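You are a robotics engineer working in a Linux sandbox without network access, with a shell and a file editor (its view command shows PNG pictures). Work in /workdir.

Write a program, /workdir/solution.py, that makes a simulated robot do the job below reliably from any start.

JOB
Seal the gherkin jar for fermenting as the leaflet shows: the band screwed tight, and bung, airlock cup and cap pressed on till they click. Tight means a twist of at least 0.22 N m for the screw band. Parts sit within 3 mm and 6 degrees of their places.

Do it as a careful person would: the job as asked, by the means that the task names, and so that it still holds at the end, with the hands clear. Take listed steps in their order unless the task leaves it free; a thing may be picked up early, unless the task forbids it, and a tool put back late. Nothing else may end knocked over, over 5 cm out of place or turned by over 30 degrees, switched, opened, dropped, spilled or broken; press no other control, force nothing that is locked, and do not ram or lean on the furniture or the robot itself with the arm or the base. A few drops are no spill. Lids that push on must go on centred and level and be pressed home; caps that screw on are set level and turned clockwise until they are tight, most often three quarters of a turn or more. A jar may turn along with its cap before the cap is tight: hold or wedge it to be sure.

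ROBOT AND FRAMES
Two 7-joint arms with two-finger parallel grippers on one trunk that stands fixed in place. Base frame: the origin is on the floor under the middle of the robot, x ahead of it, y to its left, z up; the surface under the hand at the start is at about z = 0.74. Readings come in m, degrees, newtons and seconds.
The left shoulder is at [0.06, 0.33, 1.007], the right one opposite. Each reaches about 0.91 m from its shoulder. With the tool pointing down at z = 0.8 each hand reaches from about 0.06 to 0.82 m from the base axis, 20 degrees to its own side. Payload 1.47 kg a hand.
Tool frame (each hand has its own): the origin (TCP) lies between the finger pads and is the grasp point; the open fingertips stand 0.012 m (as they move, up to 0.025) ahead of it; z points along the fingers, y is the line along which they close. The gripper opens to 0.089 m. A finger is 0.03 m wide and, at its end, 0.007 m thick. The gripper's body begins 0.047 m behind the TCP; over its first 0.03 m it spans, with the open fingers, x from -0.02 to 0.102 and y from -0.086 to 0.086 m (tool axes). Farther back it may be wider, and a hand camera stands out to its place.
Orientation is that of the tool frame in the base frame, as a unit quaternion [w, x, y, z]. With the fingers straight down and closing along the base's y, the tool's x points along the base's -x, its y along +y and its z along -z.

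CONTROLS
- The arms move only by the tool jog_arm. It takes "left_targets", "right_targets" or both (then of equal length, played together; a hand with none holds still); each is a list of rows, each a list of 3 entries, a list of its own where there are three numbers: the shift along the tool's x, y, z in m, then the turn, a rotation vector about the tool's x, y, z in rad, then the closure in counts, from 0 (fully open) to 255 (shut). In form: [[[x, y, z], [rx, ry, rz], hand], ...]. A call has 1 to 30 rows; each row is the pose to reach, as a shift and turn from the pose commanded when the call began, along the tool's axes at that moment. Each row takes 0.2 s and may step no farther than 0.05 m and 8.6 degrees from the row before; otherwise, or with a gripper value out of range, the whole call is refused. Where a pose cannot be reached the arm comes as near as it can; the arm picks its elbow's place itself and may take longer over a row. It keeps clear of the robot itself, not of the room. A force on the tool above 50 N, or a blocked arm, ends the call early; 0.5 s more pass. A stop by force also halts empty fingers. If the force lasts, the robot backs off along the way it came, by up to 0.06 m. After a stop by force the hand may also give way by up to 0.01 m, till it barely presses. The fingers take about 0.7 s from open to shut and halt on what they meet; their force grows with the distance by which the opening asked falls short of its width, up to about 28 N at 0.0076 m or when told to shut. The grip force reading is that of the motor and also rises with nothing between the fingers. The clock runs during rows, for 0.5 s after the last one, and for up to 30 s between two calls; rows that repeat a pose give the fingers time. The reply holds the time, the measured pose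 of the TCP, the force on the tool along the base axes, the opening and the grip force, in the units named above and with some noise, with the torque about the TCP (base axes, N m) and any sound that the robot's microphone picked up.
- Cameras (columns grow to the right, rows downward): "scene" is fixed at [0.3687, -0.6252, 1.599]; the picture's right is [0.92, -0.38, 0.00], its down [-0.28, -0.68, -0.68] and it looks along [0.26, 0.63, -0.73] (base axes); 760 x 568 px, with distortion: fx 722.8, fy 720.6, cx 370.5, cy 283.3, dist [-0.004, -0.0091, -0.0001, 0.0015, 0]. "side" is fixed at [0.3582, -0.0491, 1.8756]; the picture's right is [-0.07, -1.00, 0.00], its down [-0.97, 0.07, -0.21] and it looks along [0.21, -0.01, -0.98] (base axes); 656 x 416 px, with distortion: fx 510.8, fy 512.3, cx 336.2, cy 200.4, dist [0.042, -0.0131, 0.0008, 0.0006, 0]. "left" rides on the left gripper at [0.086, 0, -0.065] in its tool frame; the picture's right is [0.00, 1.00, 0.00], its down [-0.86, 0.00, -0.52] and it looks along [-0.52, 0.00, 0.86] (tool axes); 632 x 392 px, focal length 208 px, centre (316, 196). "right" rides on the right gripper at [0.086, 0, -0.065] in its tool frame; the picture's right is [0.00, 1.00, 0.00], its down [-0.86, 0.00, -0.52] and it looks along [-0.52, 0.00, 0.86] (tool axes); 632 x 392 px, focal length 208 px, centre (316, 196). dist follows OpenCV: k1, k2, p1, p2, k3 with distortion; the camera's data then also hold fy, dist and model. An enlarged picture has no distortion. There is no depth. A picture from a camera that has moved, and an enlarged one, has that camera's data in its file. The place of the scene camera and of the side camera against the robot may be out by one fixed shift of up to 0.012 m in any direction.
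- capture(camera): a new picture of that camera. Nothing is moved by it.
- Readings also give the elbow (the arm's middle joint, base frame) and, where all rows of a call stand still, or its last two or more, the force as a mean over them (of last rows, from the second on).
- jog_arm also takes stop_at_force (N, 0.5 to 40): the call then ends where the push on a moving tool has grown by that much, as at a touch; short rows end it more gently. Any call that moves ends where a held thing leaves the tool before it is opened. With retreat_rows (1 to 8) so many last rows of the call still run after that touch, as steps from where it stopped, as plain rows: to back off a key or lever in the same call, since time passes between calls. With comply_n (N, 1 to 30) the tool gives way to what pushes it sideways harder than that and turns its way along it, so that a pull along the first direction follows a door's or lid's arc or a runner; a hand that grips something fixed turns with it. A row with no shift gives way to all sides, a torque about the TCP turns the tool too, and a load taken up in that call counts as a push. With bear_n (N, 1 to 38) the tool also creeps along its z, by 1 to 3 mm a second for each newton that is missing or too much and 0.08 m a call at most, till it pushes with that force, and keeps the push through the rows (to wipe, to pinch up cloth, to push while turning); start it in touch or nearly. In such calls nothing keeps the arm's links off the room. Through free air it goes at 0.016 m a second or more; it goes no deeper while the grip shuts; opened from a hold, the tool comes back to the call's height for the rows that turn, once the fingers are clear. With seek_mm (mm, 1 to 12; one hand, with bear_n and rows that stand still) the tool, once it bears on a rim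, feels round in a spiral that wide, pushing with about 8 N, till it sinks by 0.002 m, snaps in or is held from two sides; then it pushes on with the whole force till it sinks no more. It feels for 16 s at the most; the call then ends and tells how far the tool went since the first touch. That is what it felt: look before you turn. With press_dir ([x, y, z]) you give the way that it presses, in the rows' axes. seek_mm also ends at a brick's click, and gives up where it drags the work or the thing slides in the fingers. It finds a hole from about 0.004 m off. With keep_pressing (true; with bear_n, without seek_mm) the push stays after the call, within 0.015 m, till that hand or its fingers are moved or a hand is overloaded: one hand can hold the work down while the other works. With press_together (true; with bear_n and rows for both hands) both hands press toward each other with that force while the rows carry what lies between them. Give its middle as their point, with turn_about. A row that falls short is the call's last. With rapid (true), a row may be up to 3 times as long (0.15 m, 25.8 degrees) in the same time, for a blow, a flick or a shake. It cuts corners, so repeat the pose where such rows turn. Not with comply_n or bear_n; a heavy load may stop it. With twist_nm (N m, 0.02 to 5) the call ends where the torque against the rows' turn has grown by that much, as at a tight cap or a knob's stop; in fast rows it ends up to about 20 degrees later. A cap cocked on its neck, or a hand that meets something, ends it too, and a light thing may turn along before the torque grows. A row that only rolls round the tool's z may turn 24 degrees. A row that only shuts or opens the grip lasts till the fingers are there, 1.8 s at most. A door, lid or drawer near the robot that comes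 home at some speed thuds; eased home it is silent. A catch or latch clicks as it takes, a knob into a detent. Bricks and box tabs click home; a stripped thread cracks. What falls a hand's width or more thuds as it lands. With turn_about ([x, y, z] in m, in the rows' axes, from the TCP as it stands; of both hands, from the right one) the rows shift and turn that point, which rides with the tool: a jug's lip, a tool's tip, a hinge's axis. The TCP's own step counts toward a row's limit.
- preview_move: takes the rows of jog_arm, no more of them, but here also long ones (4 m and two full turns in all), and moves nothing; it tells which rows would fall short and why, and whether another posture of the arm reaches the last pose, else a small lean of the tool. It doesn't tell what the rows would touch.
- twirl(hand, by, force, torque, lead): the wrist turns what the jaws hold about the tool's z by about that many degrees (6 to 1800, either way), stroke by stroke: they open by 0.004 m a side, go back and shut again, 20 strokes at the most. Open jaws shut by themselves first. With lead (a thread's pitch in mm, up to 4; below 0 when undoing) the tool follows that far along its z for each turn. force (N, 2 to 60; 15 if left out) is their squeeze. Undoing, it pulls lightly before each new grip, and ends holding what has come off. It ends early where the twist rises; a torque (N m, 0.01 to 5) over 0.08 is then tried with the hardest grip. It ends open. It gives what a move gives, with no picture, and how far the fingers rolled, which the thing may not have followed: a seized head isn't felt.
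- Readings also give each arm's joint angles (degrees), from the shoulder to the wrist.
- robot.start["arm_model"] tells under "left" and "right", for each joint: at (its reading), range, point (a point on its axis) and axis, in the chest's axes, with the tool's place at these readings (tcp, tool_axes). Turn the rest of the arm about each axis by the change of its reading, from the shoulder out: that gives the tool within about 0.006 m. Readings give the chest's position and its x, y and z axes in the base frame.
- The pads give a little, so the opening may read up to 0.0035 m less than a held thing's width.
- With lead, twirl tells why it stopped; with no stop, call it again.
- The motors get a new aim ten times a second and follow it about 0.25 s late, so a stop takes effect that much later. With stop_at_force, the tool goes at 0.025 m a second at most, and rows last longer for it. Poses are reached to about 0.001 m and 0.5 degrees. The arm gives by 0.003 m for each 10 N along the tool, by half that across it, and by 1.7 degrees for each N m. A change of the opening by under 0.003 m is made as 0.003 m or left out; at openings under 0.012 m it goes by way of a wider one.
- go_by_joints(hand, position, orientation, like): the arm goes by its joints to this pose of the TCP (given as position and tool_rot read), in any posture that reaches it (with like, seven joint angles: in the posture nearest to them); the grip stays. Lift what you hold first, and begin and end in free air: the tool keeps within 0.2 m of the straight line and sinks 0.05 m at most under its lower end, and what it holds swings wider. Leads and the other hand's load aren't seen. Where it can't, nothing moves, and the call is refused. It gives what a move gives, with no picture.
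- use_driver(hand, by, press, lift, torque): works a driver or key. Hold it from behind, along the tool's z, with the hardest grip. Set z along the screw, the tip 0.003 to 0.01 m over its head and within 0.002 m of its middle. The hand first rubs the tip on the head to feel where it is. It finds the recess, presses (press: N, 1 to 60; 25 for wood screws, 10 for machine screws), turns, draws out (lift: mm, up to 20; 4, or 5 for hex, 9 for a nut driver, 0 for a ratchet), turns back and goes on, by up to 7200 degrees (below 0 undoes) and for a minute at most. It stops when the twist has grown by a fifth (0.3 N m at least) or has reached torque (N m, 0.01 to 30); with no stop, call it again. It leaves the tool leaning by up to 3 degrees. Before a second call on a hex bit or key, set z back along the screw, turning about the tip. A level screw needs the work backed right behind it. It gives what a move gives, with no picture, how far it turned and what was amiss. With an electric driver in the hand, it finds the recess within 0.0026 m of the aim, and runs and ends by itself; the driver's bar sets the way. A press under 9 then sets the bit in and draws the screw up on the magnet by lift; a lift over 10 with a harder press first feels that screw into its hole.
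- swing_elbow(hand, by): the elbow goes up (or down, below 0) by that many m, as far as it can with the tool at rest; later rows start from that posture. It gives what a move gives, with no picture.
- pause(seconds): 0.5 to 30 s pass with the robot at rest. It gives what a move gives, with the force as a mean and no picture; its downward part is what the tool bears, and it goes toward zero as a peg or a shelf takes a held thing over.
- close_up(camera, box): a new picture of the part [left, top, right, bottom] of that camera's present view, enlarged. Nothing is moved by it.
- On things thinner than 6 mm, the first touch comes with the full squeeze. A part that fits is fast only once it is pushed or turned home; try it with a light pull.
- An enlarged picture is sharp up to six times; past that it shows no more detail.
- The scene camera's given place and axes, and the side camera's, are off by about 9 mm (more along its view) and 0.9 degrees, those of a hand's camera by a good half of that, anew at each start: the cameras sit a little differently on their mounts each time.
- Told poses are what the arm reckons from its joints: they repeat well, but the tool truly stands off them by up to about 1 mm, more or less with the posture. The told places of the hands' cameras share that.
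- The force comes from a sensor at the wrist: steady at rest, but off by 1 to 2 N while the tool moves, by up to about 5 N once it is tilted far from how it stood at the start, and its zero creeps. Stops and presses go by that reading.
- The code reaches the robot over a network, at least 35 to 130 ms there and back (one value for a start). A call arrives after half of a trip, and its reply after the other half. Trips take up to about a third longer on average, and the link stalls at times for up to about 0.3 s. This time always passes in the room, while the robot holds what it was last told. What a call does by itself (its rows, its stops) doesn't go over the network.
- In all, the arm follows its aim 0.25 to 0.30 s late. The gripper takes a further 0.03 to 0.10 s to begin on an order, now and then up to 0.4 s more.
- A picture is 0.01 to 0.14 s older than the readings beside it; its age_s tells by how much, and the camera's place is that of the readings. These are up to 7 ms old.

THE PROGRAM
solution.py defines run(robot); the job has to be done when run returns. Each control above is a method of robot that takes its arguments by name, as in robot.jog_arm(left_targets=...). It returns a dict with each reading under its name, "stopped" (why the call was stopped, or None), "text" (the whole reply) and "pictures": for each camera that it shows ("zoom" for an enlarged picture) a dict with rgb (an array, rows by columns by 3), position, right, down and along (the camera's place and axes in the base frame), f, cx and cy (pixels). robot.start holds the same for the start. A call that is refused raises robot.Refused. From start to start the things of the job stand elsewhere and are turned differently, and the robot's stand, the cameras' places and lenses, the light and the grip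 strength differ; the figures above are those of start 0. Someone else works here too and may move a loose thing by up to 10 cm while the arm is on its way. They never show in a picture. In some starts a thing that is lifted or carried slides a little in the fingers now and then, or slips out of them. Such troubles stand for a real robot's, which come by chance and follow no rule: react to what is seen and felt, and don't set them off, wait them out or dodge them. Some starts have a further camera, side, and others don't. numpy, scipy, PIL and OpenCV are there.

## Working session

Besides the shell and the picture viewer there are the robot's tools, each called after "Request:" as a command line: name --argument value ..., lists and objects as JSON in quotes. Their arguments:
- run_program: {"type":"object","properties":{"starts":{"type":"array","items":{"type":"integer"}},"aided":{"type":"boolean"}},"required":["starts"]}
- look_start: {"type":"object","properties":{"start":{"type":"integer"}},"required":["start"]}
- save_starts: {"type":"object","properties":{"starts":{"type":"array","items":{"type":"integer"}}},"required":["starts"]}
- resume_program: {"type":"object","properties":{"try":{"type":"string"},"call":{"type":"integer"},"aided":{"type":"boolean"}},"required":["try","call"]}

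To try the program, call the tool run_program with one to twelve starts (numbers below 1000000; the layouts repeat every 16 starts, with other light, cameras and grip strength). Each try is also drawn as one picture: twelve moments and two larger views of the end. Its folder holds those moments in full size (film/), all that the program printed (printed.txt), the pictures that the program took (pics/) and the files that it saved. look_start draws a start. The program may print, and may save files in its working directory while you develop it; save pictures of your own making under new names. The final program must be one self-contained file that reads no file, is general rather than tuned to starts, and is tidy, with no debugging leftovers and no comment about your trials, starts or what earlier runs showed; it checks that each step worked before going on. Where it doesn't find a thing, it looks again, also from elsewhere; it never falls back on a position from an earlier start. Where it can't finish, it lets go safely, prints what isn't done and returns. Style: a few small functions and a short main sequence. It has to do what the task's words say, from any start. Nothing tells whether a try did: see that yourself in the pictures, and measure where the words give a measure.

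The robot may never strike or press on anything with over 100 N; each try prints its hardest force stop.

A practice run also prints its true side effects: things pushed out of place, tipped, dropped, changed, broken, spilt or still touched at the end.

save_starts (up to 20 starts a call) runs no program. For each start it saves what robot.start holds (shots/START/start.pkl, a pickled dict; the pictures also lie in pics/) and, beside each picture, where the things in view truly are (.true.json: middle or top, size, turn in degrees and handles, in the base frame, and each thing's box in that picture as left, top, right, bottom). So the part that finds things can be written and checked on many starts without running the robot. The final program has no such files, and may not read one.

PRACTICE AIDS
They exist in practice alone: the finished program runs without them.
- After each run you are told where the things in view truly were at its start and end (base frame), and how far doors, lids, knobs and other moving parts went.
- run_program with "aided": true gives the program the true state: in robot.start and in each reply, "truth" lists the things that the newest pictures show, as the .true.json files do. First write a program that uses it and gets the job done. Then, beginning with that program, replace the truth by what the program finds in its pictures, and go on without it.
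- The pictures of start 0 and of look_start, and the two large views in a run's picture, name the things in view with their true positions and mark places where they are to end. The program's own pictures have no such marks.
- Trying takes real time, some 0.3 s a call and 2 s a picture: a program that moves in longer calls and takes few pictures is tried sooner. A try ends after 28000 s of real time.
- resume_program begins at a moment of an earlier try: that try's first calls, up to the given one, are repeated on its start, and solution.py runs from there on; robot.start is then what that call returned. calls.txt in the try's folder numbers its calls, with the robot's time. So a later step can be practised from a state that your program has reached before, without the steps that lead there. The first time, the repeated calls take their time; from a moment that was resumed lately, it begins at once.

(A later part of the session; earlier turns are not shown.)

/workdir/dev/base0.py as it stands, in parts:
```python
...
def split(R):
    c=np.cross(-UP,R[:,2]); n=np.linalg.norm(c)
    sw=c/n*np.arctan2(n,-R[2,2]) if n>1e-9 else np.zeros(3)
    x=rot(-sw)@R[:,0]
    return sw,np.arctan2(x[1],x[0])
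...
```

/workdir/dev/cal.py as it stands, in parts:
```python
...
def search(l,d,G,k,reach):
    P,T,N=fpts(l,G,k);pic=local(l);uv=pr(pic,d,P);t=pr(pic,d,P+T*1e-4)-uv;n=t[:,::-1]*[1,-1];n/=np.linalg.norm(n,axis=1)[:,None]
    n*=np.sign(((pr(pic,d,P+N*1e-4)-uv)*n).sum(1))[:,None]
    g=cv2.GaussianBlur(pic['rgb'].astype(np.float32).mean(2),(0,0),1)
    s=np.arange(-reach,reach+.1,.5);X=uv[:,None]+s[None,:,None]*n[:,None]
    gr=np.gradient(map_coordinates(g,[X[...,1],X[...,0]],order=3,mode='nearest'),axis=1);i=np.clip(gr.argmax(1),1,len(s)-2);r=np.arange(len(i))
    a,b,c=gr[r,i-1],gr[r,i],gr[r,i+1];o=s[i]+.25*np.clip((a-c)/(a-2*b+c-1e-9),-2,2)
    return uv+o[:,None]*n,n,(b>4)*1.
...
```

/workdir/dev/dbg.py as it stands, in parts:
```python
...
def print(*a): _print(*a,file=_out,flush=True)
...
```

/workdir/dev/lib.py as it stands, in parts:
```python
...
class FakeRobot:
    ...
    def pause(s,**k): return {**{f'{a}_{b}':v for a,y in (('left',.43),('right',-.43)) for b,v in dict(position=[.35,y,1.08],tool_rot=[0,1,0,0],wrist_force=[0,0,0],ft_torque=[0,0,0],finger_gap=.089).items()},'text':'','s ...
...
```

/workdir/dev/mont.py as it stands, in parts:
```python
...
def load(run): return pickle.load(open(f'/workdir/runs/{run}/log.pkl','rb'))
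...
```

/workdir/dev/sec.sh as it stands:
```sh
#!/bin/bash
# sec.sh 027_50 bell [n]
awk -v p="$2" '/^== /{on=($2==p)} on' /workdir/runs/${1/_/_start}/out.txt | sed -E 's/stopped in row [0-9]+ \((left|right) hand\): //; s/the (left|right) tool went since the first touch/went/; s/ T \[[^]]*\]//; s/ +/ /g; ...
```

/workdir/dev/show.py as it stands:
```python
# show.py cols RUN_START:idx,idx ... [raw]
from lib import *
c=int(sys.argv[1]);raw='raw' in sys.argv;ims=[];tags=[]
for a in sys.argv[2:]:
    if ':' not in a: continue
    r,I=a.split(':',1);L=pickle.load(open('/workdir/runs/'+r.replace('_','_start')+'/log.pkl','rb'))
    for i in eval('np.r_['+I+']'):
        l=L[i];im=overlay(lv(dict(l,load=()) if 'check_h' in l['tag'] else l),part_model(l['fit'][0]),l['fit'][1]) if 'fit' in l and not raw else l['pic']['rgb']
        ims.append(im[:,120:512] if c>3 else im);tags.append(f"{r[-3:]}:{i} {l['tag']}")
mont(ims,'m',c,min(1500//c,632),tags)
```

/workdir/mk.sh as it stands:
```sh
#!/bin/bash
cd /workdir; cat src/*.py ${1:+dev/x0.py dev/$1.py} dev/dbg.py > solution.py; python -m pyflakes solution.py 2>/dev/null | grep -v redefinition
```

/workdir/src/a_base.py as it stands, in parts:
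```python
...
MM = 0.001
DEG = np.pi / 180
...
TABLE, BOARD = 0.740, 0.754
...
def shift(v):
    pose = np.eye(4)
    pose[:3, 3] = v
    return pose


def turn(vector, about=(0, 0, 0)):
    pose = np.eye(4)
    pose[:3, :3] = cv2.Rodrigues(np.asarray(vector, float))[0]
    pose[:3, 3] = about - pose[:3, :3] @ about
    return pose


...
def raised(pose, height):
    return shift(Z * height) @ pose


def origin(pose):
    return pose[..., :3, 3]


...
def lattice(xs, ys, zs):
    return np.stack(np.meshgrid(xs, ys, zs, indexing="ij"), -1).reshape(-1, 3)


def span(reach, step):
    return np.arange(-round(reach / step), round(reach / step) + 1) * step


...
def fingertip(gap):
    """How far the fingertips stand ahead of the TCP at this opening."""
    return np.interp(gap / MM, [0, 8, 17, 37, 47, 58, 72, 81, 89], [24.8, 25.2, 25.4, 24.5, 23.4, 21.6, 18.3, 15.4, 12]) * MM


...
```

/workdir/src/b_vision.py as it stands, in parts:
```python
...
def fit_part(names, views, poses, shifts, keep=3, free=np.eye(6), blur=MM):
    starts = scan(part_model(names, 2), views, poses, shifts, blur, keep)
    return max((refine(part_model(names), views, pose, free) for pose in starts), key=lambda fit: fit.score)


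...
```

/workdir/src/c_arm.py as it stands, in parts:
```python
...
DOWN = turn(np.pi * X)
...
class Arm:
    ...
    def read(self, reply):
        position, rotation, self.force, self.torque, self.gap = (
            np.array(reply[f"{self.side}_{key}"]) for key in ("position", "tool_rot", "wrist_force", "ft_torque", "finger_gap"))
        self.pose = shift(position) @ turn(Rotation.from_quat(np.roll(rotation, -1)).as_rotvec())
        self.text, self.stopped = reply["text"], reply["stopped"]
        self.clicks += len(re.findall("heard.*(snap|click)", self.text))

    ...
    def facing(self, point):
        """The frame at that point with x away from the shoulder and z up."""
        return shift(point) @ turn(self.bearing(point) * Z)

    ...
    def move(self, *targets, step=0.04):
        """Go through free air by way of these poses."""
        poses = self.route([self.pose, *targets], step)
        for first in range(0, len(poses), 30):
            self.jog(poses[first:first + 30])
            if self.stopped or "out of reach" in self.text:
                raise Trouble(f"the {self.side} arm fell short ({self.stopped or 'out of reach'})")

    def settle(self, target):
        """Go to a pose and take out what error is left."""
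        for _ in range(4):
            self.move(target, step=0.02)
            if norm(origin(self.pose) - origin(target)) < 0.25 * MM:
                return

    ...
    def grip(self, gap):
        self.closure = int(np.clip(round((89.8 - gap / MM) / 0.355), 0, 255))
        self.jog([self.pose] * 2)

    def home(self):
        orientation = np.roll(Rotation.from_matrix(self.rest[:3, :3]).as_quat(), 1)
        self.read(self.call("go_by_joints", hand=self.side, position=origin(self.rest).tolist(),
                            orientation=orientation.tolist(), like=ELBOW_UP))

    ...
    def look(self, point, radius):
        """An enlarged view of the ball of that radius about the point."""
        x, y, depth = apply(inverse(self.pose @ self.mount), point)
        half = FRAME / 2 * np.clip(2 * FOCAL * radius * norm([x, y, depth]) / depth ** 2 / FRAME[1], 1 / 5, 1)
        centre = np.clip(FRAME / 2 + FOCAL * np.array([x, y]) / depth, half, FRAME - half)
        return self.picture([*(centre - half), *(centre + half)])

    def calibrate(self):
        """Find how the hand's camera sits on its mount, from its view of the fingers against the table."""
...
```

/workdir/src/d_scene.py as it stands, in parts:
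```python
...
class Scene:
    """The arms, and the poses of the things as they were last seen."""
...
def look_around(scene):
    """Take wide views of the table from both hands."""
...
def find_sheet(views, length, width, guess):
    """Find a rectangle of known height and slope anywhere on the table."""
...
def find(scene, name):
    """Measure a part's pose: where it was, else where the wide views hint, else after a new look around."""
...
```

```bash
cd /workdir && cat dev/x0.py; ls dev; cat > dev/x5.py <<'E'

def run(robot):
    r=robot.pause(seconds=.5);_print([l for l in r['text'].split('\n') if l.startswith(('left_j','left_e','left_p','left_t'))])
    _print({k:v for k,v in robot.start.items() if k not in('pictures','text','truth')}.keys())
E
./mk.sh x5; python - <<'E'
import pickle,numpy as np
d=pickle.load(open('/workdir/shots/0/start.pkl','rb'))
import pprint;pprint.pprint(d['arm_model'],width=170)
E
```

```text
def leave(S,P,extra=.008):
    A=P.arm;A.grip(KINDS[P.name].width*MM+extra);say(A,'opened');S.stack.append(P.name);A.move(backed(A.pose,.03),step=.01);A.move(aloft(S,A,P.put));A.park();STATES.append(state(S));tsay(A.robot,*S.stack[-2:],'jar')
def bring(S,n):
    find(S,n);P=plan_move(S,n,S.seat(n),KINDS[n].lean,KINDS[n].drop*MM)
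    try: take(S,P)
    except Trouble as e:
        print(e);P.arm.move(aloft(S,P.arm,P.take));return bring(S,n)
    say(P.arm,'taken');g=bring_over(S,P);say(P.arm,'hover');print('  goal',(origin(g)*1e3).round(1));return P,P.arm,g

def watch(S,B,z):
    J=origin(S.poses['jar']);Rr=turn(-B.sign*65*DEG*Z)@DOWN@turn(90*DEG*Y);B.move(shift(np.array([*J[:2],z])-axis(Rr)*.14-Z*.07)@Rr)
    return lambda r=.045: B.look(np.array([*J[:2],z]),r)
def press(A,force,n=2,**k):
    A.jog([A.pose]*n,bear_n=force,press_dir=(-Z@A.pose[:3,:3]).tolist(),**k)
def hz(A,g): print('   above goal',((origin(A.pose)-origin(g))*1e3).round(1))
aims.py
b1.py
b2.py
b3.py
base0.py
boards.pkl
cal.pkl
cal.py
cal2.pkl
cal2.py
dbg.py
e1.py
e2.py
e3.py
e4.py
e5.py
e6.py
e7.py
e8.py
f1.pkl
f1.py
f2.pkl
f2.py
f3.py
g1.py
g2.py
g3.py
g4.py
g5.py
holds.py
last.py
lib.py
map.py
mont.py
pick.py
prof.py
sec.sh
show.py
sub.py
sv.py
tr.sh
x0.py
x1.py
x2.py
x3.py
x4.py
{'left': {'at': [66.39, -21.21, -36.42, 115.08, -12.53, 82.47, -146.44],
          'axis': [[0.0, 0.0, -1.0],
                   [0.9163, 0.4005, 0.0],
                   [0.1449, -0.3315, -0.9323],
                   [0.5157, 0.8294, -0.2148],
                   [-0.8263, 0.5477, 0.1315],
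                   [0.5526, 0.8335, 0.0002],
                   [0.0002, -0.0004, 1.0]],
          'point': [[0.06, 0.33, 0.0],
                    [0.06, 0.33, 0.0],
                    [0.0175, 0.4271, 0.2732],
                    [0.0619, 0.4035, 0.2884],
                    [0.3624, 0.2244, 0.3184],
                    [0.3624, 0.2244, 0.3184],
                    [0.4258, 0.1825, 0.2214]],
          'range': [[-175.0, 175.0], [-116.0, 118.0], [-175.0, 175.0], [-3.0, 181.0], [-175.0, 175.0], [-95.0, 178.0], [-175.0, 175.0]],
          'slides': [False, False, False, False, False, False, False],
          'tcp': [0.4257, 0.1825, 0.0716],
          'tool_axes': [[-1.0, -0.0004, 0.0002], [-0.0004, 1.0, 0.0004], [-0.0002, 0.0004, -1.0]]},
 'right': {'at': [60.17, -21.91, -21.04, 110.22, -7.75, 90.41, -139.54],
           'axis': [[0.0, 0.0, 1.0],
                    [-0.8675, 0.4974, 0.0],
                    [-0.1856, -0.3236, 0.9278],
                    [-0.644, 0.7532, 0.1339],
                    [0.7606, 0.6492, 0.0061],
                    [-0.6492, 0.7606, -0.0009],
                    [-0.0002, -0.0014, -1.0]],
           'point': [[0.06, -0.33, 0.0],
                     [0.06, -0.33, 0.0],
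                     [0.0056, -0.4248, 0.2718],
                     [0.0446, -0.3948, 0.2901],
                     [0.3115, -0.1806, 0.369],
                     [0.3115, -0.1806, 0.369],
                     [0.3693, -0.1314, 0.2719]],
           'range': [[-175.0, 175.0], [-116.0, 118.0], [-175.0, 175.0], [-3.0, 181.0], [-175.0, 175.0], [-95.0, 178.0], [-175.0, 175.0]],
           'slides': [False, False, False, False, False, False, False],
           'tcp': [0.3692, -0.1316, 0.1221],
           'tool_axes': [[-1.0, -0.0004, 0.0002], [-0.0004, 1.0, -0.0014], [-0.0002, -0.0014, -1.0]]}}
```

Request:
resume_program --try "029_start72" --call 121

```text
start 72: the program ran to its end; ended at 186 s after 1 calls; force stops 0; side effects: pickle weight is still touched; picture: runs/030_start72/film.png
truly, at the start (base frame, m): gherkin jar middle [0.759, 0.273, 0.829], turned -142.0 degrees; pickle weight middle [0.52, 0.396, 0.76], turned -126.0 degrees; rubber jar seal middle [0.522, 0.024, 0.755], turned -170.0 degrees; holed jar lid middle [0.773, 0.151, 0.764], turned -67.0 degrees; airlock bell middle [0.698, -0.169, 0.777], turned 22.0 degrees; screw band middle [0.71, 0.409, 0.76], turned 164.0 degrees; rubber bung middle [0.63, 0.0, 0.764], turned -122.0 degrees; airlock cup middle [0.774, 0.077, 0.771], turned 40.0 degrees; airlock cap middle [0.533, -0.145, 0.761], turned 124.0 degrees; pickling board middle [0.66, 0.1, 0.755], turned -90.0 degrees
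truly, at the end (base frame, m): gherkin jar middle [0.588, 0.131, 0.829], turned -162.0 degrees; pickle weight middle [0.519, 0.403, 0.795], turned -126.0 degrees; rubber jar seal middle [0.522, 0.024, 0.755], turned -170.0 degrees; holed jar lid middle [0.773, 0.151, 0.764], turned -67.0 degrees; airlock bell middle [0.698, -0.169, 0.777], turned 22.0 degrees; screw band middle [0.71, 0.409, 0.76], turned 164.0 degrees; rubber bung middle [0.63, 0.0, 0.764], turned -122.0 degrees; airlock cup middle [0.775, 0.081, 0.771], turned 84.0 degrees; airlock cap middle [0.533, -0.145, 0.761], turned 124.0 degrees; pickling board middle [0.66, 0.1, 0.755], turned -90.0 degrees
['left_position: [0.496, 0.4036, 0.8162]', 'left_tool_rot: [0.054, 0.912, 0.1, 0.394]', 'left_joint angles: [108.3, -27.9, -123.2, 163.4, 3.4, -43.1, -18.4]', 'left_elbow: [0.1529, 0.4708, 1.252]']
dict_keys(['stopped', 't', 'left_position', 'left_tool_rot', 'left_wrist_force', 'left_ft_torque', 'left_finger_gap', 'left_gripper_force', 'left_joint angles', 'left_elbow', 'right_position', 'right_tool_rot', 'right_wrist_force', 'right_ft_torque', 'right_finger_gap', 'right_gripper_force', 'right_joint angles', 'right_elbow', 'chest position', 'chest axes', '3.66 times; it has an f, cx and cy of its own', 'arm_model'])
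```

View /workdir/runs/029_start72/film.png

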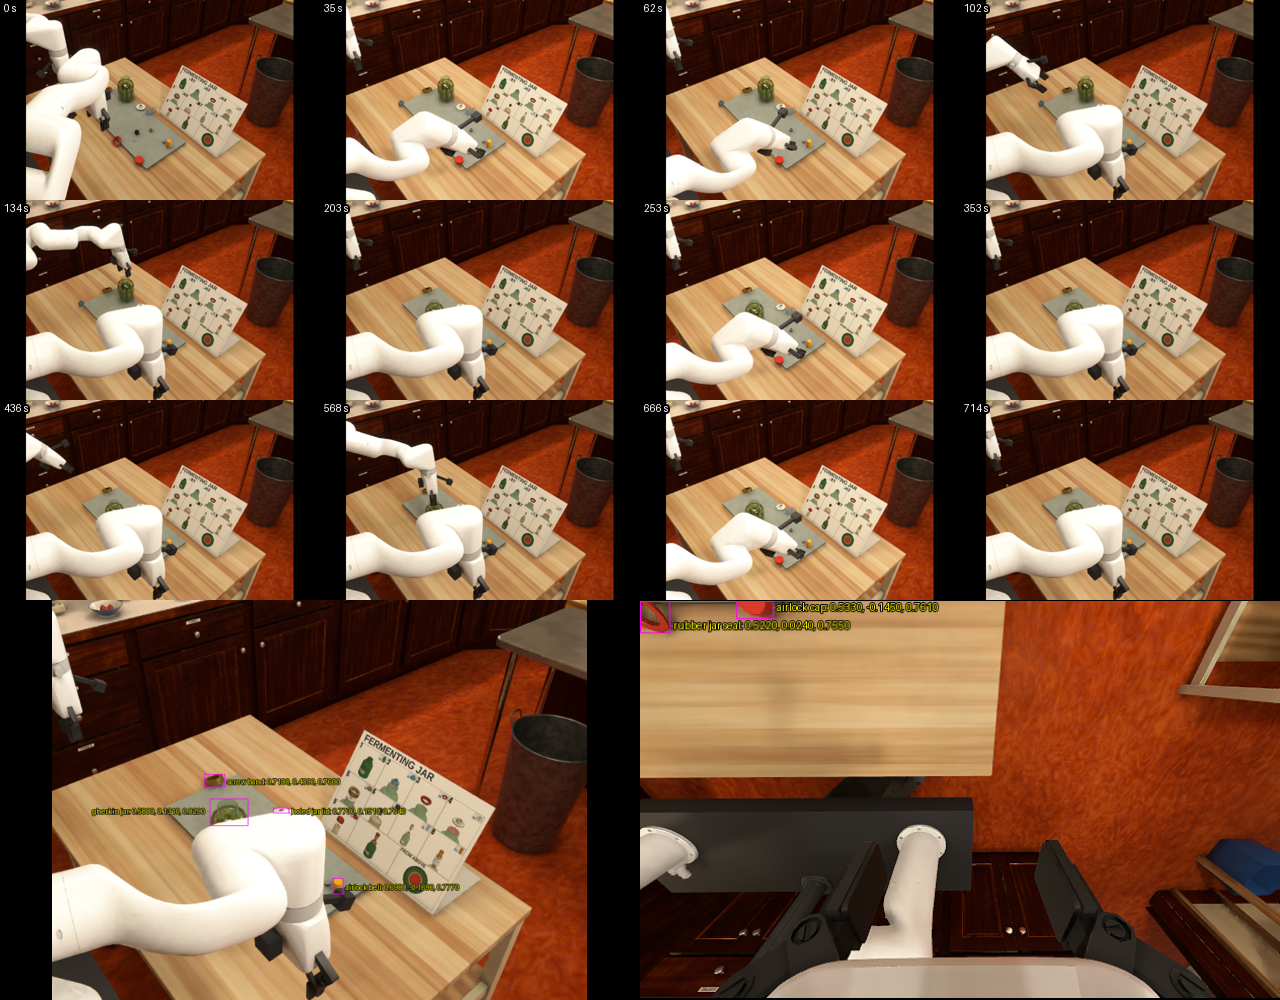

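```bash
cd /workdir && grep " 8[12][0-9]\." runs/029_start68/calls.txt | tail -12; dev/sec.sh 029_68 cap 4; cat > dev/x5.py <<'E'

def run(robot):
    r=robot.pause(seconds=.5);_print([l for l in r['text'].split('\n') if l.startswith(('left_j','left_e','left_p','left_t','the'))])
    import cv2
    A=Arm(robot,'right');A.move(shift([.33,-.2,1.0])@turn(30*DEG*Z)@DOWN@turn(100*DEG*Y));v=A.look(np.array([.55,-.03,1.0]),.17);cv2.imwrite('a.png',v.rgb[...,::-1])
E
./mk.sh x5; python dev/show.py 3 029_76:87,88,97 029_68:40,43 029_77:96
```

```text
583 812.9 s close_up
584 814.1 s jog_arm
585 815.8 s jog_arm
586 816.5 s jog_arm
587 817.3 s jog_arm
588 818.3 s jog_arm
589 821.1 s jog_arm
590 822.3 s jog_arm
591 823.6 s jog_arm
592 823.7 s close_up
593 828.8 s jog_arm
594 828.9 s preview_move
== cap state 8 t 797.4
PLAN cap ((0, 30), 0.0) left pitch 0 w 40 hold [ 0. -0. 25.1] to [0.57 0.02 0.99] lean/twist [(0, -8), (0, 2)]
 #114 sight cap [ 570.7 -110.4 761.8] d [-0.2 -0.3 0.4] tilt 0.6 da 0.7 sh 0.97
822 grip l [ 572. -113. 785.7] F [0. 0.3 0. ] gap 0.0406 22.2 ['the left forearm leant on something, up to 17 N', 'stops so far: 1, the hardest at 50 N']
```

View /workdir/pics/m.png

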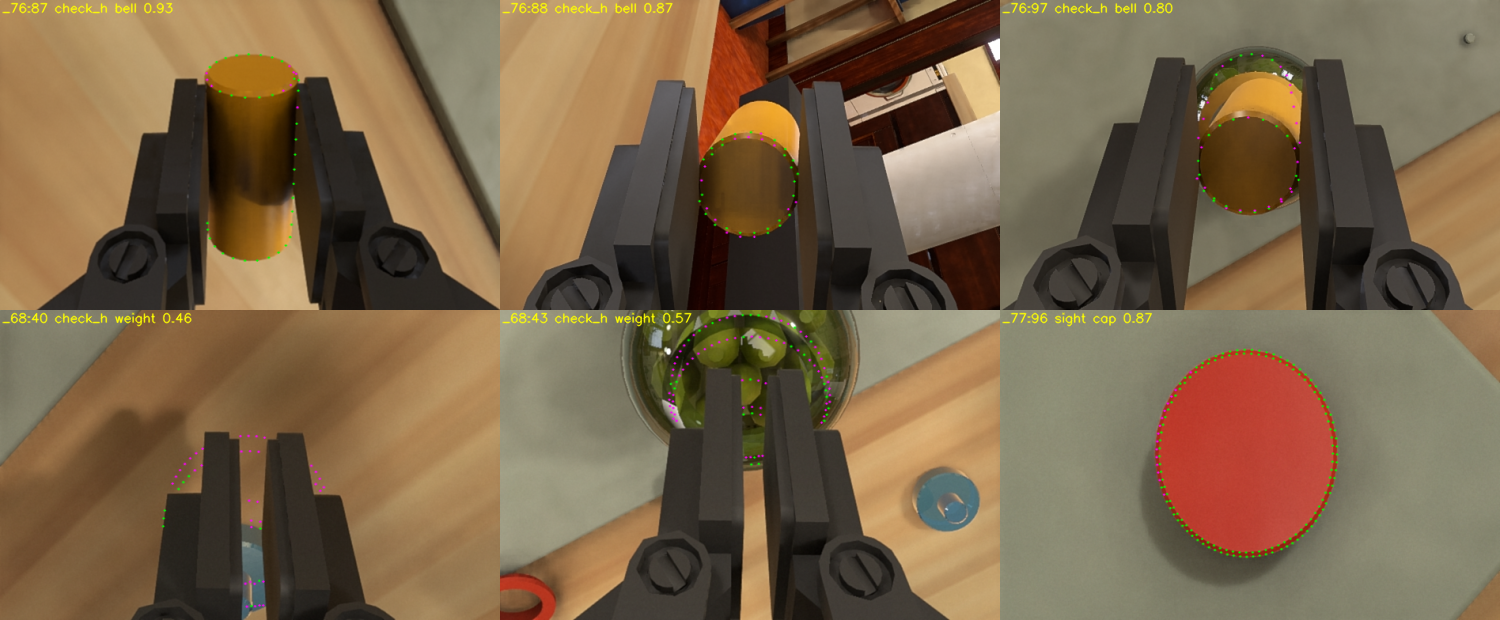

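Request:
resume_program --try "029_start68" --call 589

```text
start 68: the program ran to its end; ended at 816 s after 3 calls; force stops 1, the hardest at 50 N; side effects: pickle lock is still touched; picture: runs/031_start68/film.png
truly, at the start (base frame, m): gherkin jar middle [0.639, 0.049, 0.829], turned -91.0 degrees; pickle weight middle [0.453, -0.099, 0.751], turned -167.0 degrees; rubber jar seal middle [0.475, 0.235, 0.752], turned -116.0 degrees; holed jar lid middle [0.739, 0.199, 0.764], turned 28.0 degrees; airlock bell middle [0.728, -0.213, 0.777], turned -139.0 degrees; screw band middle [0.732, 0.303, 0.763], turned 38.0 degrees; rubber bung middle [0.492, 0.091, 0.764], turned 132.0 degrees; airlock cup middle [0.732, 0.026, 0.771], turned -42.0 degrees; airlock cap middle [0.57, -0.11, 0.761], turned -114.0 degrees; pickling board middle [0.62, 0.071, 0.755], turned -91.0 degrees
truly, at the end (base frame, m): gherkin jar middle [0.567, 0.016, 0.829], turned -85.0 degrees; pickle weight middle [0.567, 0.018, 0.889], turned -137.0 degrees; rubber jar seal middle [0.567, 0.016, 0.902], turned 7.0 degrees; holed jar lid middle [0.567, 0.017, 0.911], turned 5.0 degrees; airlock bell middle [0.569, 0.015, 0.969], turned -162.0 degrees; screw band middle [0.567, 0.016, 0.903], turned -177.0 degrees; rubber bung middle [0.567, 0.017, 0.921], turned 2.0 degrees; airlock cup middle [0.567, 0.017, 0.956], turned 172.0 degrees; airlock cap middle [0.57, -0.11, 0.761], turned -114.0 degrees; pickling board middle [0.62, 0.071, 0.755], turned -91.0 degrees; fermenting jar leaflet middle [0.86, -0.23, 0.873], turned -90.0 degrees
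['left_position: [0.5693, -0.114, 0.7848]', 'left_tool_rot: [0.004, 0.911, -0.411, 0.01]', 'left_joint angles: [30.8, 53.2, 16.1, 69.7, -14.9, 57.9, -0.2]', 'left_elbow: [0.2799, 0.182, 1.142]', 'the left forearm leant on something, up to 10 N']
e
    raise Trouble(f"the {self.side} arm fell short ({self.stopped or 'out of reach'})")
<run_path>.Trouble: the right arm fell short (out of reach)
```

View /workdir/runs/031_start68/a.png

```text
The path /workdir/runs/031_start68/a.png does not exist. Please provide a valid path.
```

```bash
cd /workdir && ls runs/031_start68/film | tail -3; python - <<'E'
import cv2,glob
f=sorted(glob.glob('/workdir/runs/031_start68/film/*.png'))[0];im=cv2.imread(f);print(f,im.shape);cv2.imwrite('/workdir/pics/m.png',cv2.resize(im[40:400,60:520],None,fx=2,fy=2))
E
```

```text
09_607s.png
10_712s.png
11_816s.png
/workdir/runs/031_start68/film/00_0s.png (400, 640, 3)
```

View /workdir/pics/m.png

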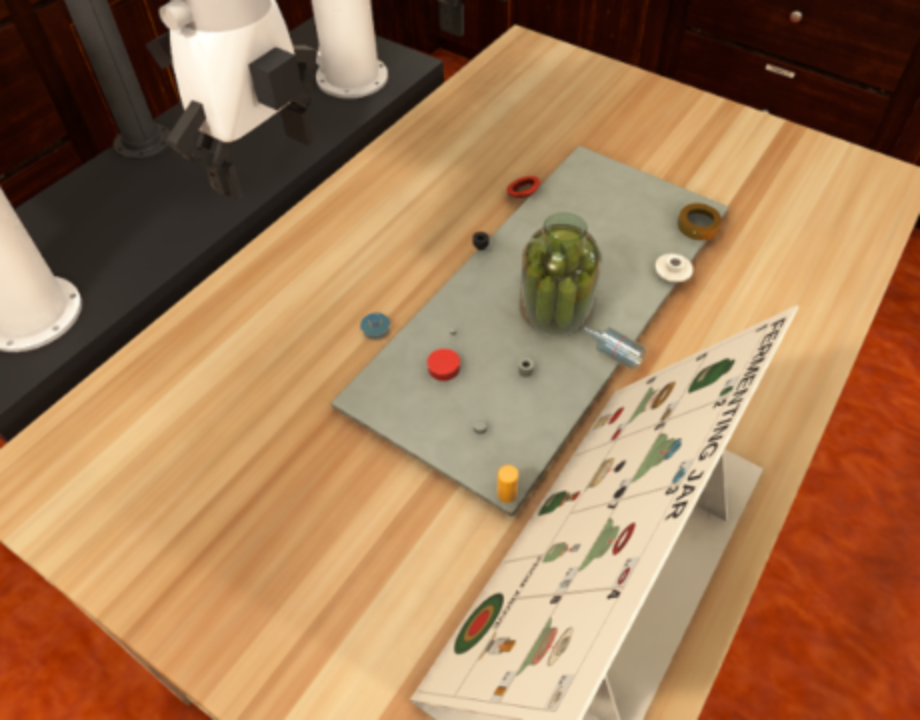

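```bash
cd /workdir && python - <<'E'
import cv2,glob
im=cv2.imread('/workdir/runs/031_start68/film.png');cv2.imwrite('/workdir/pics/m.png',im[600:])
E
```

```text
(no output)
```

View /workdir/pics/m.png

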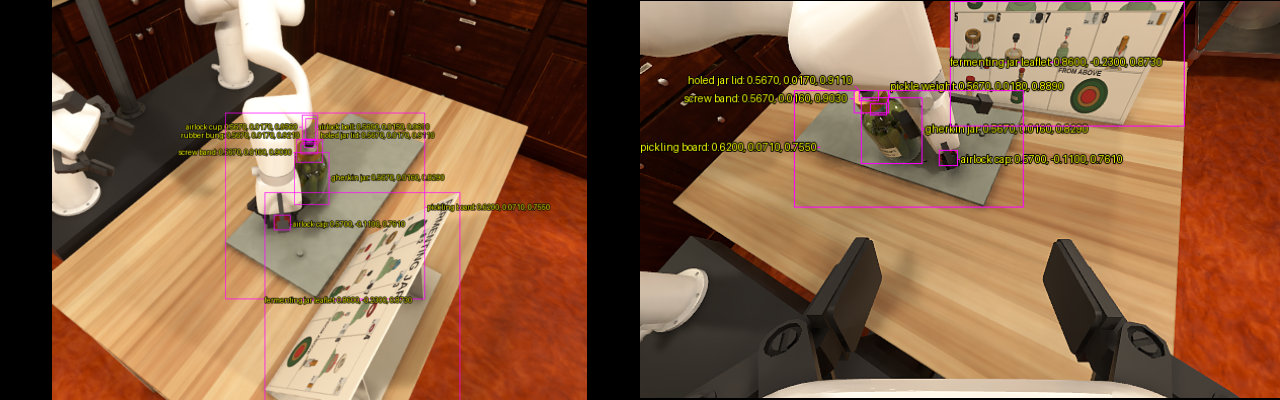

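```bash
cd /workdir && for r in runs/029*; do s=${r##*start}; echo "-- $s"; dev/sec.sh 029_$s bell 99 | grep -v PLAN | tail -5 | grep "sight\|TRUE\|touch" | cut -c1-150; done
```

```text
-- 66
 #104 sight cup [592.2 46. 956.7] d [-0.2 1.2 0.7] tilt 0.1 da 0.1 sh 0.81
 #107 sight bell [593.6 44.3 969.5] d [ 1.4 -1.8 0.5] tilt 0.3 da 0.3 sh 0.90
 TRUE [('bell', [0.593, 0.044, 0.969], 87.0, 0), ('jar', [0.592, 0.046, 0.829], 105.0, 0)]
-- 67
 #105 sight cup [595.6 -61.2 957.5] d [0.6 0.1 1.5] tilt 0.2 da 0.2 sh 0.81
 #108 sight bell [595.5 -61.2 969.6] d [-0.1 0.2 0.6] tilt 0.6 da 0.6 sh 0.84
 TRUE [('bell', [0.595, -0.061, 0.969], -9.0, 0), ('jar', [0.595, -0.062, 0.829], -27.0, 0)]
-- 68
 #109 sight cup [566.8 16.8 956.4] d [-0. 0.4 0.4] tilt 0.2 da 0.2 sh 0.84
790 touch<lower_in left 1.3 r [ 566.7 16.9 1022.2] F [ 0.4 -0.3 0.6] gap 0.0215 24.6 ['stops so far: 1, the hardest at 50 N', 'touch']
 #112 sight bell [567.2 17.4 969.3] d [0.4 0.5 0.3] tilt 0.2 da 0.2 sh 0.94
 TRUE [('bell', [0.567, 0.017, 0.969], -162.0, 0), ('jar', [0.567, 0.016, 0.829], -85.0, 0)]
-- 71
 #93 sight cup [617.3 69.5 955.5] d [-0. 0.8 -0.5] tilt 0.2 da 0.2 sh 0.81
 #96 sight bell [616.8 70.3 970. ] d [-0.3 0.8 1. ] tilt 3.4 da 3.4 sh 0.75
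 TRUE [('bell', [0.617, 0.069, 0.969], -35.0, 0), ('jar', [0.616, 0.07, 0.829], -90.0, 0)]
-- 72
-- 73
 #127 sight cup [607.9 18.2 956.4] d [-1.1 -0.1 0.4] tilt 0.3 da 0.3 sh 0.79
 #130 sight bell [610.2 18.5 968.7] d [ 2.1 0.2 -0.3] tilt 0.6 da 0.6 sh 0.81
 TRUE [('bell', [0.611, 0.018, 0.969], -75.0, 0), ('jar', [0.608, 0.018, 0.829], 167.0, 0)]
-- 74
 #101 sight cup [637.8 -44.8 956.8] d [ 0.1 -0. 0.8] tilt 0.4 da 0.4 sh 0.76
 #104 sight bell [636.6 -43.9 969.7] d [-0.9 0.7 0.7] tilt 0.7 da 0.7 sh 0.91
 TRUE [('bell', [0.636, -0.044, 0.969], 72.0, 0), ('jar', [0.636, -0.045, 0.829], -158.0, 0)]
-- 75
 #91 sight cup [591.4 106.1 955.8] d [-0.2 0.1 -0.2] tilt 0.4 da 0.4 sh 0.78
730 touch<lower_in left 2.4 l [ 592.3 106. 1025.4] F [ 0.3 -0.4 1.3] gap 0.0211 27.6 ['touch']
 #94 sight bell [592.7 105.9 969.4] d [ 1.5 -0.4 0.4] tilt 2.1 da 2.1 sh 0.82
 TRUE [('bell', [0.591, 0.106, 0.969], -35.0, 0), ('jar', [0.591, 0.106, 0.829], -83.0, 0)]
-- 76
 #107 sight cup [643. -66.8 957. ] d [ 1.4 -1.3 1. ] tilt 0.2 da 0.2 sh 0.81
830 touch<lower_in left 2.1 r [ 636.7 -68.3 1023.7] F [ 0. -0.7 1.2] gap 0.0216 24.8 ['touch']
 #110 sight bell [643.3 -67.1 971.1] d [ 0.4 -0.4 2.1] tilt 0.4 da 0.4 sh 0.88
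 TRUE [('bell', [0.642, -0.066, 0.969], 67.0, 0), ('jar', [0.641, -0.065, 0.829], -174.0, 0)]
-- 77
 #91 sight cup [597.4 117.4 956.6] d [-1.1 1.5 0.6] tilt 0.3 da 0.3 sh 0.81
 #94 sight bell [598.5 116.7 969.4] d [ 0.9 -0.7 0.4] tilt 0.2 da 0.2 sh 0.91
 TRUE [('bell', [0.599, 0.117, 0.969], -5.0, 0), ('jar', [0.598, 0.117, 0.829], 104.0, 0)]
-- 78
 #89 sight cup [628.3 -28.1 956.9] d [0.1 0.6 0.9] tilt 0.4 da 0.4 sh 0.86
718 touch<lower_in left 1.7 r [ 628.7 -28.2 1024.5] F [-0.1 -0.2 0.6] gap 0.022 27.5 ['touch']
 #92 sight bell [628.8 -31.3 970. ] d [ 0.7 -3. 1. ] tilt 0.7 da 0.7 sh 0.90
 TRUE [('bell', [0.628, -0.032, 0.969], 57.0, 0), ('jar', [0.627, -0.029, 0.829], -13.0, 0)]
-- 79
 #89 sight cup [544.2 111.2 955.9] d [ 0.6 1.3 -0.1] tilt 0.1 da 0.1 sh 0.78
 #92 sight bell [544.4 111.2 969.8] d [0.2 0.1 0.8] tilt 0.5 da 0.5 sh 0.92
 TRUE [('bell', [0.544, 0.111, 0.969], 55.0, 0), ('jar', [0.544, 0.111, 0.829], 162.0, 0)]
```

```bash
cd /workdir && cat > /tmp/a.py <<'E'
import glob,re,collections,numpy as np
G=collections.defaultdict(list);S=collections.defaultdict(list)
for f in sorted(glob.glob('/workdir/runs/02[579]*/out.txt')):
    L=open(f).read().split('\n')
    for a,b in zip(L,L[1:]):
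        m=re.search(r' grip [lr] .* gap ([\d.]+) ([\d.]+)',a);n=re.search(r'check_hold (\w+)',b)
        if m and n: G[n[1]].append((round(float(m[1])*1e3,1),float(m[2])))
    if '029' in f:
      for a in L:
        m=re.search(r'#\d+ (\w+) (\w+) .* sh ([\d.]+)',a)
        if m: S[m[2],{'find':'inspect'}.get(m[1],m[1])].append(int(float(m[3])*100))
for k,v in G.items(): v=np.array(v);print(k,np.percentile(v[:,0],[0,10,50,100]),np.percentile(v[:,1],[0,10,50,100]))
for k,v in sorted(S.items()): print(k,len(v),sorted(v)[:22 if k==('weight','inspect') else 8],np.median(v))
E
python /tmp/a.py
```

```text
weight [13.5  13.59 13.9  14.1 ] [17.8  19.   20.15 25.6 ]
seal [7.5 7.6 8.2 8.5] [10.3  10.84 11.8  23.8 ]
lid [23.1  23.5  23.65 24.1 ] [21.4 22.  27.1 28.2]
band [58.3 58.3 59.2 59.7] [21.6 22.  23.4 28. ]
bung [10.7 18.4 18.9 19.7] [ 6.   6.4  7.3 11.8]
cup [33.2 33.2 33.6 34.1] [21.3  22.16 27.1  27.9 ]
bell [21.1 21.2 21.6 22.1] [21.  21.9 24.7 28.4]
cap [39.7 39.9 40.3 40.9] [22.1  22.44 27.3  27.8 ]
('band', 'check_hold') 24 [91, 92, 92, 92, 92, 93, 93, 93] 95.0
('band', 'inspect') 13 [87, 87, 87, 88, 88, 89, 91, 92] 91.0
('band', 'sight') 23 [70, 78, 81, 82, 83, 83, 85, 85] 91.0
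('bell', 'check_hold') 32 [80, 87, 87, 87, 88, 88, 91, 91] 94.0
('bell', 'inspect') 13 [61, 62, 67, 70, 72, 73, 74, 75] 74.0
('bell', 'sight') 23 [75, 81, 82, 84, 86, 88, 89, 90] 92.0
('bung', 'check_hold') 24 [52, 55, 56, 56, 56, 57, 59, 60] 61.5
('bung', 'inspect') 13 [35, 72, 76, 88, 88, 90, 91, 91] 91.0
('bung', 'sight') 33 [69, 71, 87, 89, 90, 90, 90, 90] 93.0
('cap', 'check_hold') 22 [88, 89, 95, 97, 98, 98, 98, 98] 98.0
('cap', 'inspect') 14 [66, 74, 77, 78, 80, 80, 80, 80] 80.0
('cap', 'sight') 24 [87, 88, 89, 90, 92, 93, 96, 96] 97.0
('cup', 'check_hold') 24 [62, 64, 67, 69, 69, 72, 72, 73] 75.5
('cup', 'inspect') 13 [62, 63, 64, 65, 66, 68, 68, 69] 68.0
('cup', 'sight') 48 [57, 61, 62, 63, 63, 64, 64, 64] 76.0
('jar', 'inspect') 27 [35, 53, 57, 59, 60, 60, 61, 62] 67.0
('jar', 'sight') 50 [28, 59, 59, 61, 61, 62, 63, 63] 70.0
('lid', 'check_hold') 24 [87, 88, 89, 90, 90, 91, 91, 91] 93.0
('lid', 'inspect') 22 [12, 19, 21, 23, 23, 23, 27, 28] 79.0
('lid', 'sight') 45 [72, 78, 82, 82, 82, 85, 86, 88] 94.0
('seal', 'check_hold') 22 [95, 96, 96, 96, 96, 96, 96, 96] 97.0
('seal', 'inspect') 12 [59, 69, 73, 74, 77, 78, 79, 79] 78.5
('seal', 'sight') 33 [83, 87, 88, 89, 89, 90, 90, 90] 93.0
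('weight', 'check_hold') 35 [32, 46, 46, 46, 46, 55, 56, 92] 94.0
('weight', 'inspect') 41 [7, 9, 9, 10, 11, 11, 25, 28, 40, 41, 41, 43, 43, 44, 45, 45, 45, 45, 46, 51, 51, 54] 51.0
('weight', 'sight') 30 [50, 55, 61, 64, 89, 91, 93, 93] 95.5
```

```bash
cd /workdir && cat > dev/x5.py <<'E'

def run(robot):
    S=Scene(robot)
    for a in S.arms: a.home()
    for a in S.arms: a.calibrate()
    look_around(S)
    S.board = find_sheet(S.overviews, 0.26, 0.6, shift([0.66, 0, BOARD]))
    S.leaflet = find_sheet(S.overviews, 0.297, 0.42, shift([0.9, 0, 0.876]) @ turn(-60 * DEG * Y))
    for n in ('jar','cup','bell'): find(S,n)
    A=S.arms[0];p=origin(S.poses['bell']);p[2]=BOARD
    A.grip(.033);A.move(A.facing(p+Z*.2)@DOWN,A.facing(p+Z*.11)@DOWN)
    def where(p):
        V=[]
        for d in (X*.0,):
            A.move(A.facing(p+Z*.1)@DOWN);V.append(A.look(p+Z*.023,.04))
        return origin(fit_part(['bell'],V,[shift(p)],lattice(span(.008,MM),span(.008,MM),[0]),free=np.eye(6)[:2]).pose)
    p=where(p)
    for k in range(20):
        v=k%5;depth=[9.5,9.5,5.5,5.5,9.5][v]*MM
        H=A.facing(p+Z*(.046-depth+fingertip(.022)))@DOWN
        A.grip(.033);A.settle(H);A.grip(.013);A.move(raised(H,depth+.0055),step=.005)
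        if v in(1,3): A.grip(.0205);g=A.gap;A.grip(.0235)
        elif v==4: g=A.gap;A.grip(.0228)
        else: g=A.gap;A.grip(.0245)
        g2=A.gap;A.move(raised(H,.04),step=.01);q=where(p);print('RES',v,g,g2,((q-p)@H[:3,:3]*1e3).round(1)[:2]);p=q
E
./mk.sh x5
```

```text
(no output)
```

Request:
run_program --starts '[78,66,79]' --aided true

```text
start 78: the program ran to its end; ended at 307 s after 283 calls; force stops 0; side effects: none; picture: runs/032_start78/film.png
truly, at the start (base frame, m): gherkin jar middle [0.661, -0.003, 0.829], turned -13.0 degrees; pickle weight middle [0.55, 0.036, 0.765], turned -136.0 degrees; rubber jar seal middle [0.593, 0.259, 0.759], turned -22.0 degrees; holed jar lid middle [0.64, 0.16, 0.764], turned -1.0 degrees; airlock bell middle [0.699, -0.292, 0.777], turned 27.0 degrees; screw band middle [0.755, 0.238, 0.763], turned 30.0 degrees; rubber bung middle [0.599, -0.138, 0.764], turned 123.0 degrees; airlock cup middle [0.752, -0.146, 0.771], turned -66.0 degrees; airlock cap middle [0.515, -0.255, 0.761], turned 148.0 degrees; pickling board middle [0.638, -0.031, 0.755], turned -93.0 degrees
truly, at the end (base frame, m): gherkin jar middle [0.661, -0.003, 0.829], turned -13.0 degrees; pickle weight middle [0.55, 0.036, 0.765], turned -136.0 degrees; rubber jar seal middle [0.593, 0.259, 0.759], turned -22.0 degrees; holed jar lid middle [0.64, 0.16, 0.764], turned -1.0 degrees; airlock bell middle [0.697, -0.367, 0.751], turned -3.0 degrees; screw band middle [0.755, 0.238, 0.763], turned 30.0 degrees; rubber bung middle [0.599, -0.138, 0.764], turned 123.0 degrees; airlock cup middle [0.755, -0.145, 0.771], turned 21.0 degrees; airlock cap middle [0.515, -0.255, 0.761], turned 148.0 degrees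; fermenting jar leaflet middle [0.932, -0.305, 0.873], turned -91.0 degrees; pickling board middle [0.638, -0.031, 0.755], turned -93.0 degrees

start 66: the program ran to its end; ended at 287 s after 270 calls; force stops 0; side effects: none; picture: runs/032_start66/film.png
truly, at the start (base frame, m): gherkin jar middle [0.69, 0.148, 0.829], turned 118.0 degrees; pickle weight middle [0.493, 0.069, 0.765], turned 33.0 degrees; rubber jar seal middle [0.477, 0.338, 0.754], turned -91.0 degrees; holed jar lid middle [0.602, 0.275, 0.764], turned 28.0 degrees; airlock bell middle [0.693, -0.209, 0.777], turned 53.0 degrees; screw band middle [0.708, 0.311, 0.763], turned 158.0 degrees; rubber bung middle [0.541, -0.182, 0.764], turned 153.0 degrees; airlock cup middle [0.697, -0.095, 0.771], turned 36.0 degrees; airlock cap middle [0.469, -0.072, 0.758], turned -168.0 degrees; pickling board middle [0.61, 0.071, 0.755], turned -92.0 degrees
truly, at the end (base frame, m): gherkin jar middle [0.69, 0.148, 0.829], turned 118.0 degrees; pickle weight middle [0.493, 0.069, 0.765], turned 33.0 degrees; rubber jar seal middle [0.477, 0.338, 0.754], turned -91.0 degrees; holed jar lid middle [0.602, 0.275, 0.764], turned 28.0 degrees; airlock bell middle [0.696, -0.199, 0.777], turned 57.0 degrees; screw band middle [0.708, 0.311, 0.763], turned 158.0 degrees; rubber bung middle [0.541, -0.182, 0.764], turned 153.0 degrees; airlock cup middle [0.699, -0.092, 0.771], turned 56.0 degrees; airlock cap middle [0.469, -0.072, 0.758], turned -168.0 degrees; fermenting jar leaflet middle [0.871, -0.218, 0.873], turned -88.0 degrees; pickling board middle [0.61, 0.071, 0.755], turned -92.0 degrees

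start 79: the program ran to its end; ended at 300 s after 277 calls; force stops 0; side effects: none; picture: runs/032_start79/film.png
truly, at the start (base frame, m): gherkin jar middle [0.704, 0.047, 0.829], turned 161.0 degrees; pickle weight middle [0.507, 0.257, 0.765], turned -73.0 degrees; rubber jar seal middle [0.537, 0.001, 0.759], turned -162.0 degrees; holed jar lid middle [0.7, 0.203, 0.764], turned 140.0 degrees; airlock bell middle [0.598, -0.238, 0.777], turned 27.0 degrees; screw band middle [0.679, 0.304, 0.763], turned -111.0 degrees; rubber bung middle [0.443, 0.018, 0.75], turned -39.0 degrees; airlock cup middle [0.586, -0.171, 0.771], turned -142.0 degrees; airlock cap middle [0.452, -0.049, 0.747], turned 31.0 degrees; pickling board middle [0.613, 0.021, 0.755], turned -90.0 degrees
truly, at the end (base frame, m): gherkin jar middle [0.704, 0.047, 0.829], turned 161.0 degrees; pickle weight middle [0.507, 0.257, 0.765], turned -73.0 degrees; rubber jar seal middle [0.537, 0.001, 0.759], turned -162.0 degrees; holed jar lid middle [0.7, 0.203, 0.764], turned 140.0 degrees; airlock bell middle [0.613, -0.339, 0.751], turned -1.0 degrees; screw band middle [0.679, 0.304, 0.763], turned -111.0 degrees; rubber bung middle [0.443, 0.018, 0.75], turned -39.0 degrees; airlock cup middle [0.587, -0.173, 0.771], turned -60.0 degrees; airlock cap middle [0.452, -0.049, 0.747], turned 31.0 degrees; fermenting jar leaflet middle [0.883, -0.276, 0.873], turned -91.0 degrees; pickling board middle [0.613, 0.021, 0.755], turned -90.0 degrees
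```

```bash
cd /workdir && for r in runs/032*; do grep RES $r/out.txt | sort -s -k2,2 > /tmp/$(basename $r).txt; done; paste /tmp/032_*.txt | column -t -s$'\t'
```

```text
bash: column: command not found
```

```bash
cd /workdir && for r in runs/032*; do grep RES $r/out.txt | cut -c5- > /tmp/$(basename $r).txt; done; paste /tmp/032_*.txt; cat runs/032_start78/out.txt | sed -n 4,22p | cut -c1-170
```

```text
0 0.0215 0.025 [-0.7 -0.4]	0 0.022 0.0248 [-1.   0.9]	0 0.0216 0.0249 [ 1.  -0.8]
1 0.0207 0.0238 [-0.2 -6.2]	1 0.0208 0.024 [-0.6 -0.4]	1 0.0207 0.0235 [-2.6  8. ]
2 0.0211 0.0246 [ 1.2 -0.8]	2 0.0216 0.0248 [0.7 8. ]	2 0.0213 0.0244 [ 2.5 -3.7]
3 0.0207 0.0238 [0.1 3.6]	3 0.0208 0.0236 [-3.8  7.9]	3 0.0207 0.0235 [0.9 0.3]
4 0.0211 0.0226 [-0.1  0.7]	4 0.0212 0.0228 [ 1.1 -0.8]	4 0.0213 0.0227 [0.3 0.6]
0 0.0211 0.025 [2.9 4.1]	0 0.0212 0.0248 [0.5 0.8]	0 0.0213 0.0249 [0.6 1.5]
1 0.0207 0.0238 [1.1 0.3]	1 0.0208 0.0236 [ 0.6 -1.1]	1 0.0207 0.0235 [0.4 0. ]
2 0.0211 0.025 [-1.2 -5. ]	2 0.0212 0.0248 [0.6 3.8]	2 0.0213 0.0249 [1.6 9.2]
3 0.0207 0.0238 [ 0.5 -2.7]	3 0.0208 0.0236 [-2.6  7.2]	3 0.0207 0.0235 [ 7.  -7.5]
4 0.0211 0.0226 [1.7 0.1]	4 0.0136 0.0228 [ 0.2 -0.5]	4 0.0137 0.0224 [-7.2  4.9]
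0 0.0211 0.025 [-1.2 -0.3]	0 0.0136 0.0248 [2.1 1.2]	0 0.0132 0.0241 [-8.8  5.1]
1 0.0207 0.0238 [ 0.4 -0.3]	1 0.0208 0.0236 [3.2 0.9]	1 0.0207 0.0241 [-7.   5.9]
2 0.0211 0.025 [ 0.2 -8.6]	2 0.0136 0.0248 [7.5 0.7]	2 0.014 0.0249 [-1.8  1.8]
3 0.0207 0.0238 [-0.2  0. ]	3 0.0208 0.0236 [-2.5  0.4]	3 0.0207 0.0241 [6.7 0.6]
4 0.0211 0.0226 [0.1 0.2]	4 0.0136 0.0224 [-5.5 -1.2]	4 0.014 0.0227 [3.7 0.8]
0 0.0211 0.025 [-1.4 -0.9]	0 0.0136 0.0244 [5.7 0.2]	0 0.014 0.0249 [-3.4 -0.4]
1 0.0207 0.0242 [ 0.7 -1. ]	1 0.0204 0.0236 [-1.9  0.6]	1 0.0207 0.0241 [7.7 0.2]
2 0.0211 0.025 [0.3 2. ]	2 0.0136 0.0244 [-4.2 -0.5]	2 0.014 0.0249 [-2.1  1.1]
3 0.0207 0.0238 [-0.2  3.6]	3 0.0204 0.0236 [5.1 0.8]	3 0.0207 0.0241 [-3.7 -1.5]
4 0.0211 0.0226 [0.2 1.7]	4 0.0136 0.0224 [-3.6 -0.8]	4 0.014 0.0227 [-0.2 -0.9]
  #20 where bell [ 699.3 -291.5  777. ] d [-1.7 -0.6  0. ] tilt 0.0 da 0.0 sh 0.94 0.1s
82 grip r [ 699.5 -291.5  816.1] F [-0.2 -0.2  0.2] T [ 0.03 -0.01  0.01] gap 0.022 27.6 []
  #21 where bell [ 698.4 -292.4  777. ] d [-1.  -0.9  0. ] tilt 0.0 da 0.0 sh 0.93 0.1s
RES 0 0.022 0.0248 [-1.   0.9]
93 grip r [ 698.5 -292.4  815.8] F [-0.1  0.   0.4] T [ 0.    0.01 -0.01] gap 0.0216 27.3 []
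  #22 where bell [ 697.8 -292.1  777. ] d [-0.6  0.4  0. ] tilt 0.0 da 0.0 sh 0.93 0.1s
RES 1 0.0208 0.024 [-0.6 -0.4]
106 grip r [ 697.5 -292.2  819.9] F [-0.3 -0.4  0.2] T [ 0.08 -0.03  0.  ] gap 0.0216 27.2 []
  #23 where bell [ 699. -300.  777.] d [ 1.2 -7.9  0. ] tilt 0.0 da 0.0 sh 0.39 0.1s
RES 2 0.0216 0.0248 [0.7 8. ]
117 grip r [ 699.7 -299.5  820.2] F [ 0.  -0.3  0.3] T [ 0.06  0.02 -0.01] gap 0.0216 26.5 []
  #24 where bell [ 695.6 -308.1  777. ] d [-3.4 -8.1  0. ] tilt 0.0 da 0.0 sh 0.94 0.1s
RES 3 0.0208 0.0236 [-3.8  7.9]
130 grip r [ 695.1 -308.7  817. ] F [-0.2 -0.2  0.4] T [ 0.05 -0.02 -0.01] gap 0.0212 27.4 []
  #25 where bell [ 696.6 -307.2  777. ] d [1.1 0.8 0. ] tilt 0.0 da 0.0 sh 0.94 0.1s
RES 4 0.0212 0.0228 [ 1.1 -0.8]
142 grip r [ 696.3 -307.2  815.7] F [-0.1  0.   0.4] T [ 0.03 -0.02  0.  ] gap 0.0212 27.6 []
  #26 where bell [ 697.2 -308.   777. ] d [ 0.5 -0.8  0. ] tilt 0.0 da 0.0 sh 0.93 0.1s
RES 0 0.0212 0.0248 [0.5 0.8]
```

```bash
cd /workdir && python - <<'E'
s=open('dev/x5.py').read()
i=s.index('    for k in range(20)')
s=s[:i]+'''    for k in range(28):
        v=k%4;depth=[9.5,12,15,20][v]*MM
        H=A.facing(p+Z*(.046-depth+fingertip(.022)))@DOWN
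        A.grip(.033);A.settle(H);A.grip(.013);A.move(raised(H,depth+.0055),step=.005)
        g=A.gap;A.grip(.0228)
        g2=A.gap;A.move(raised(H,.04),step=.01);q=where(p);print('RES',v,g,g2,((q-p)@H[:3,:3]*1e3).round(1)[:2]);p=q
'''
open('dev/x5.py','w').write(s)
E
./mk.sh x5
```

```text
(no output)
```

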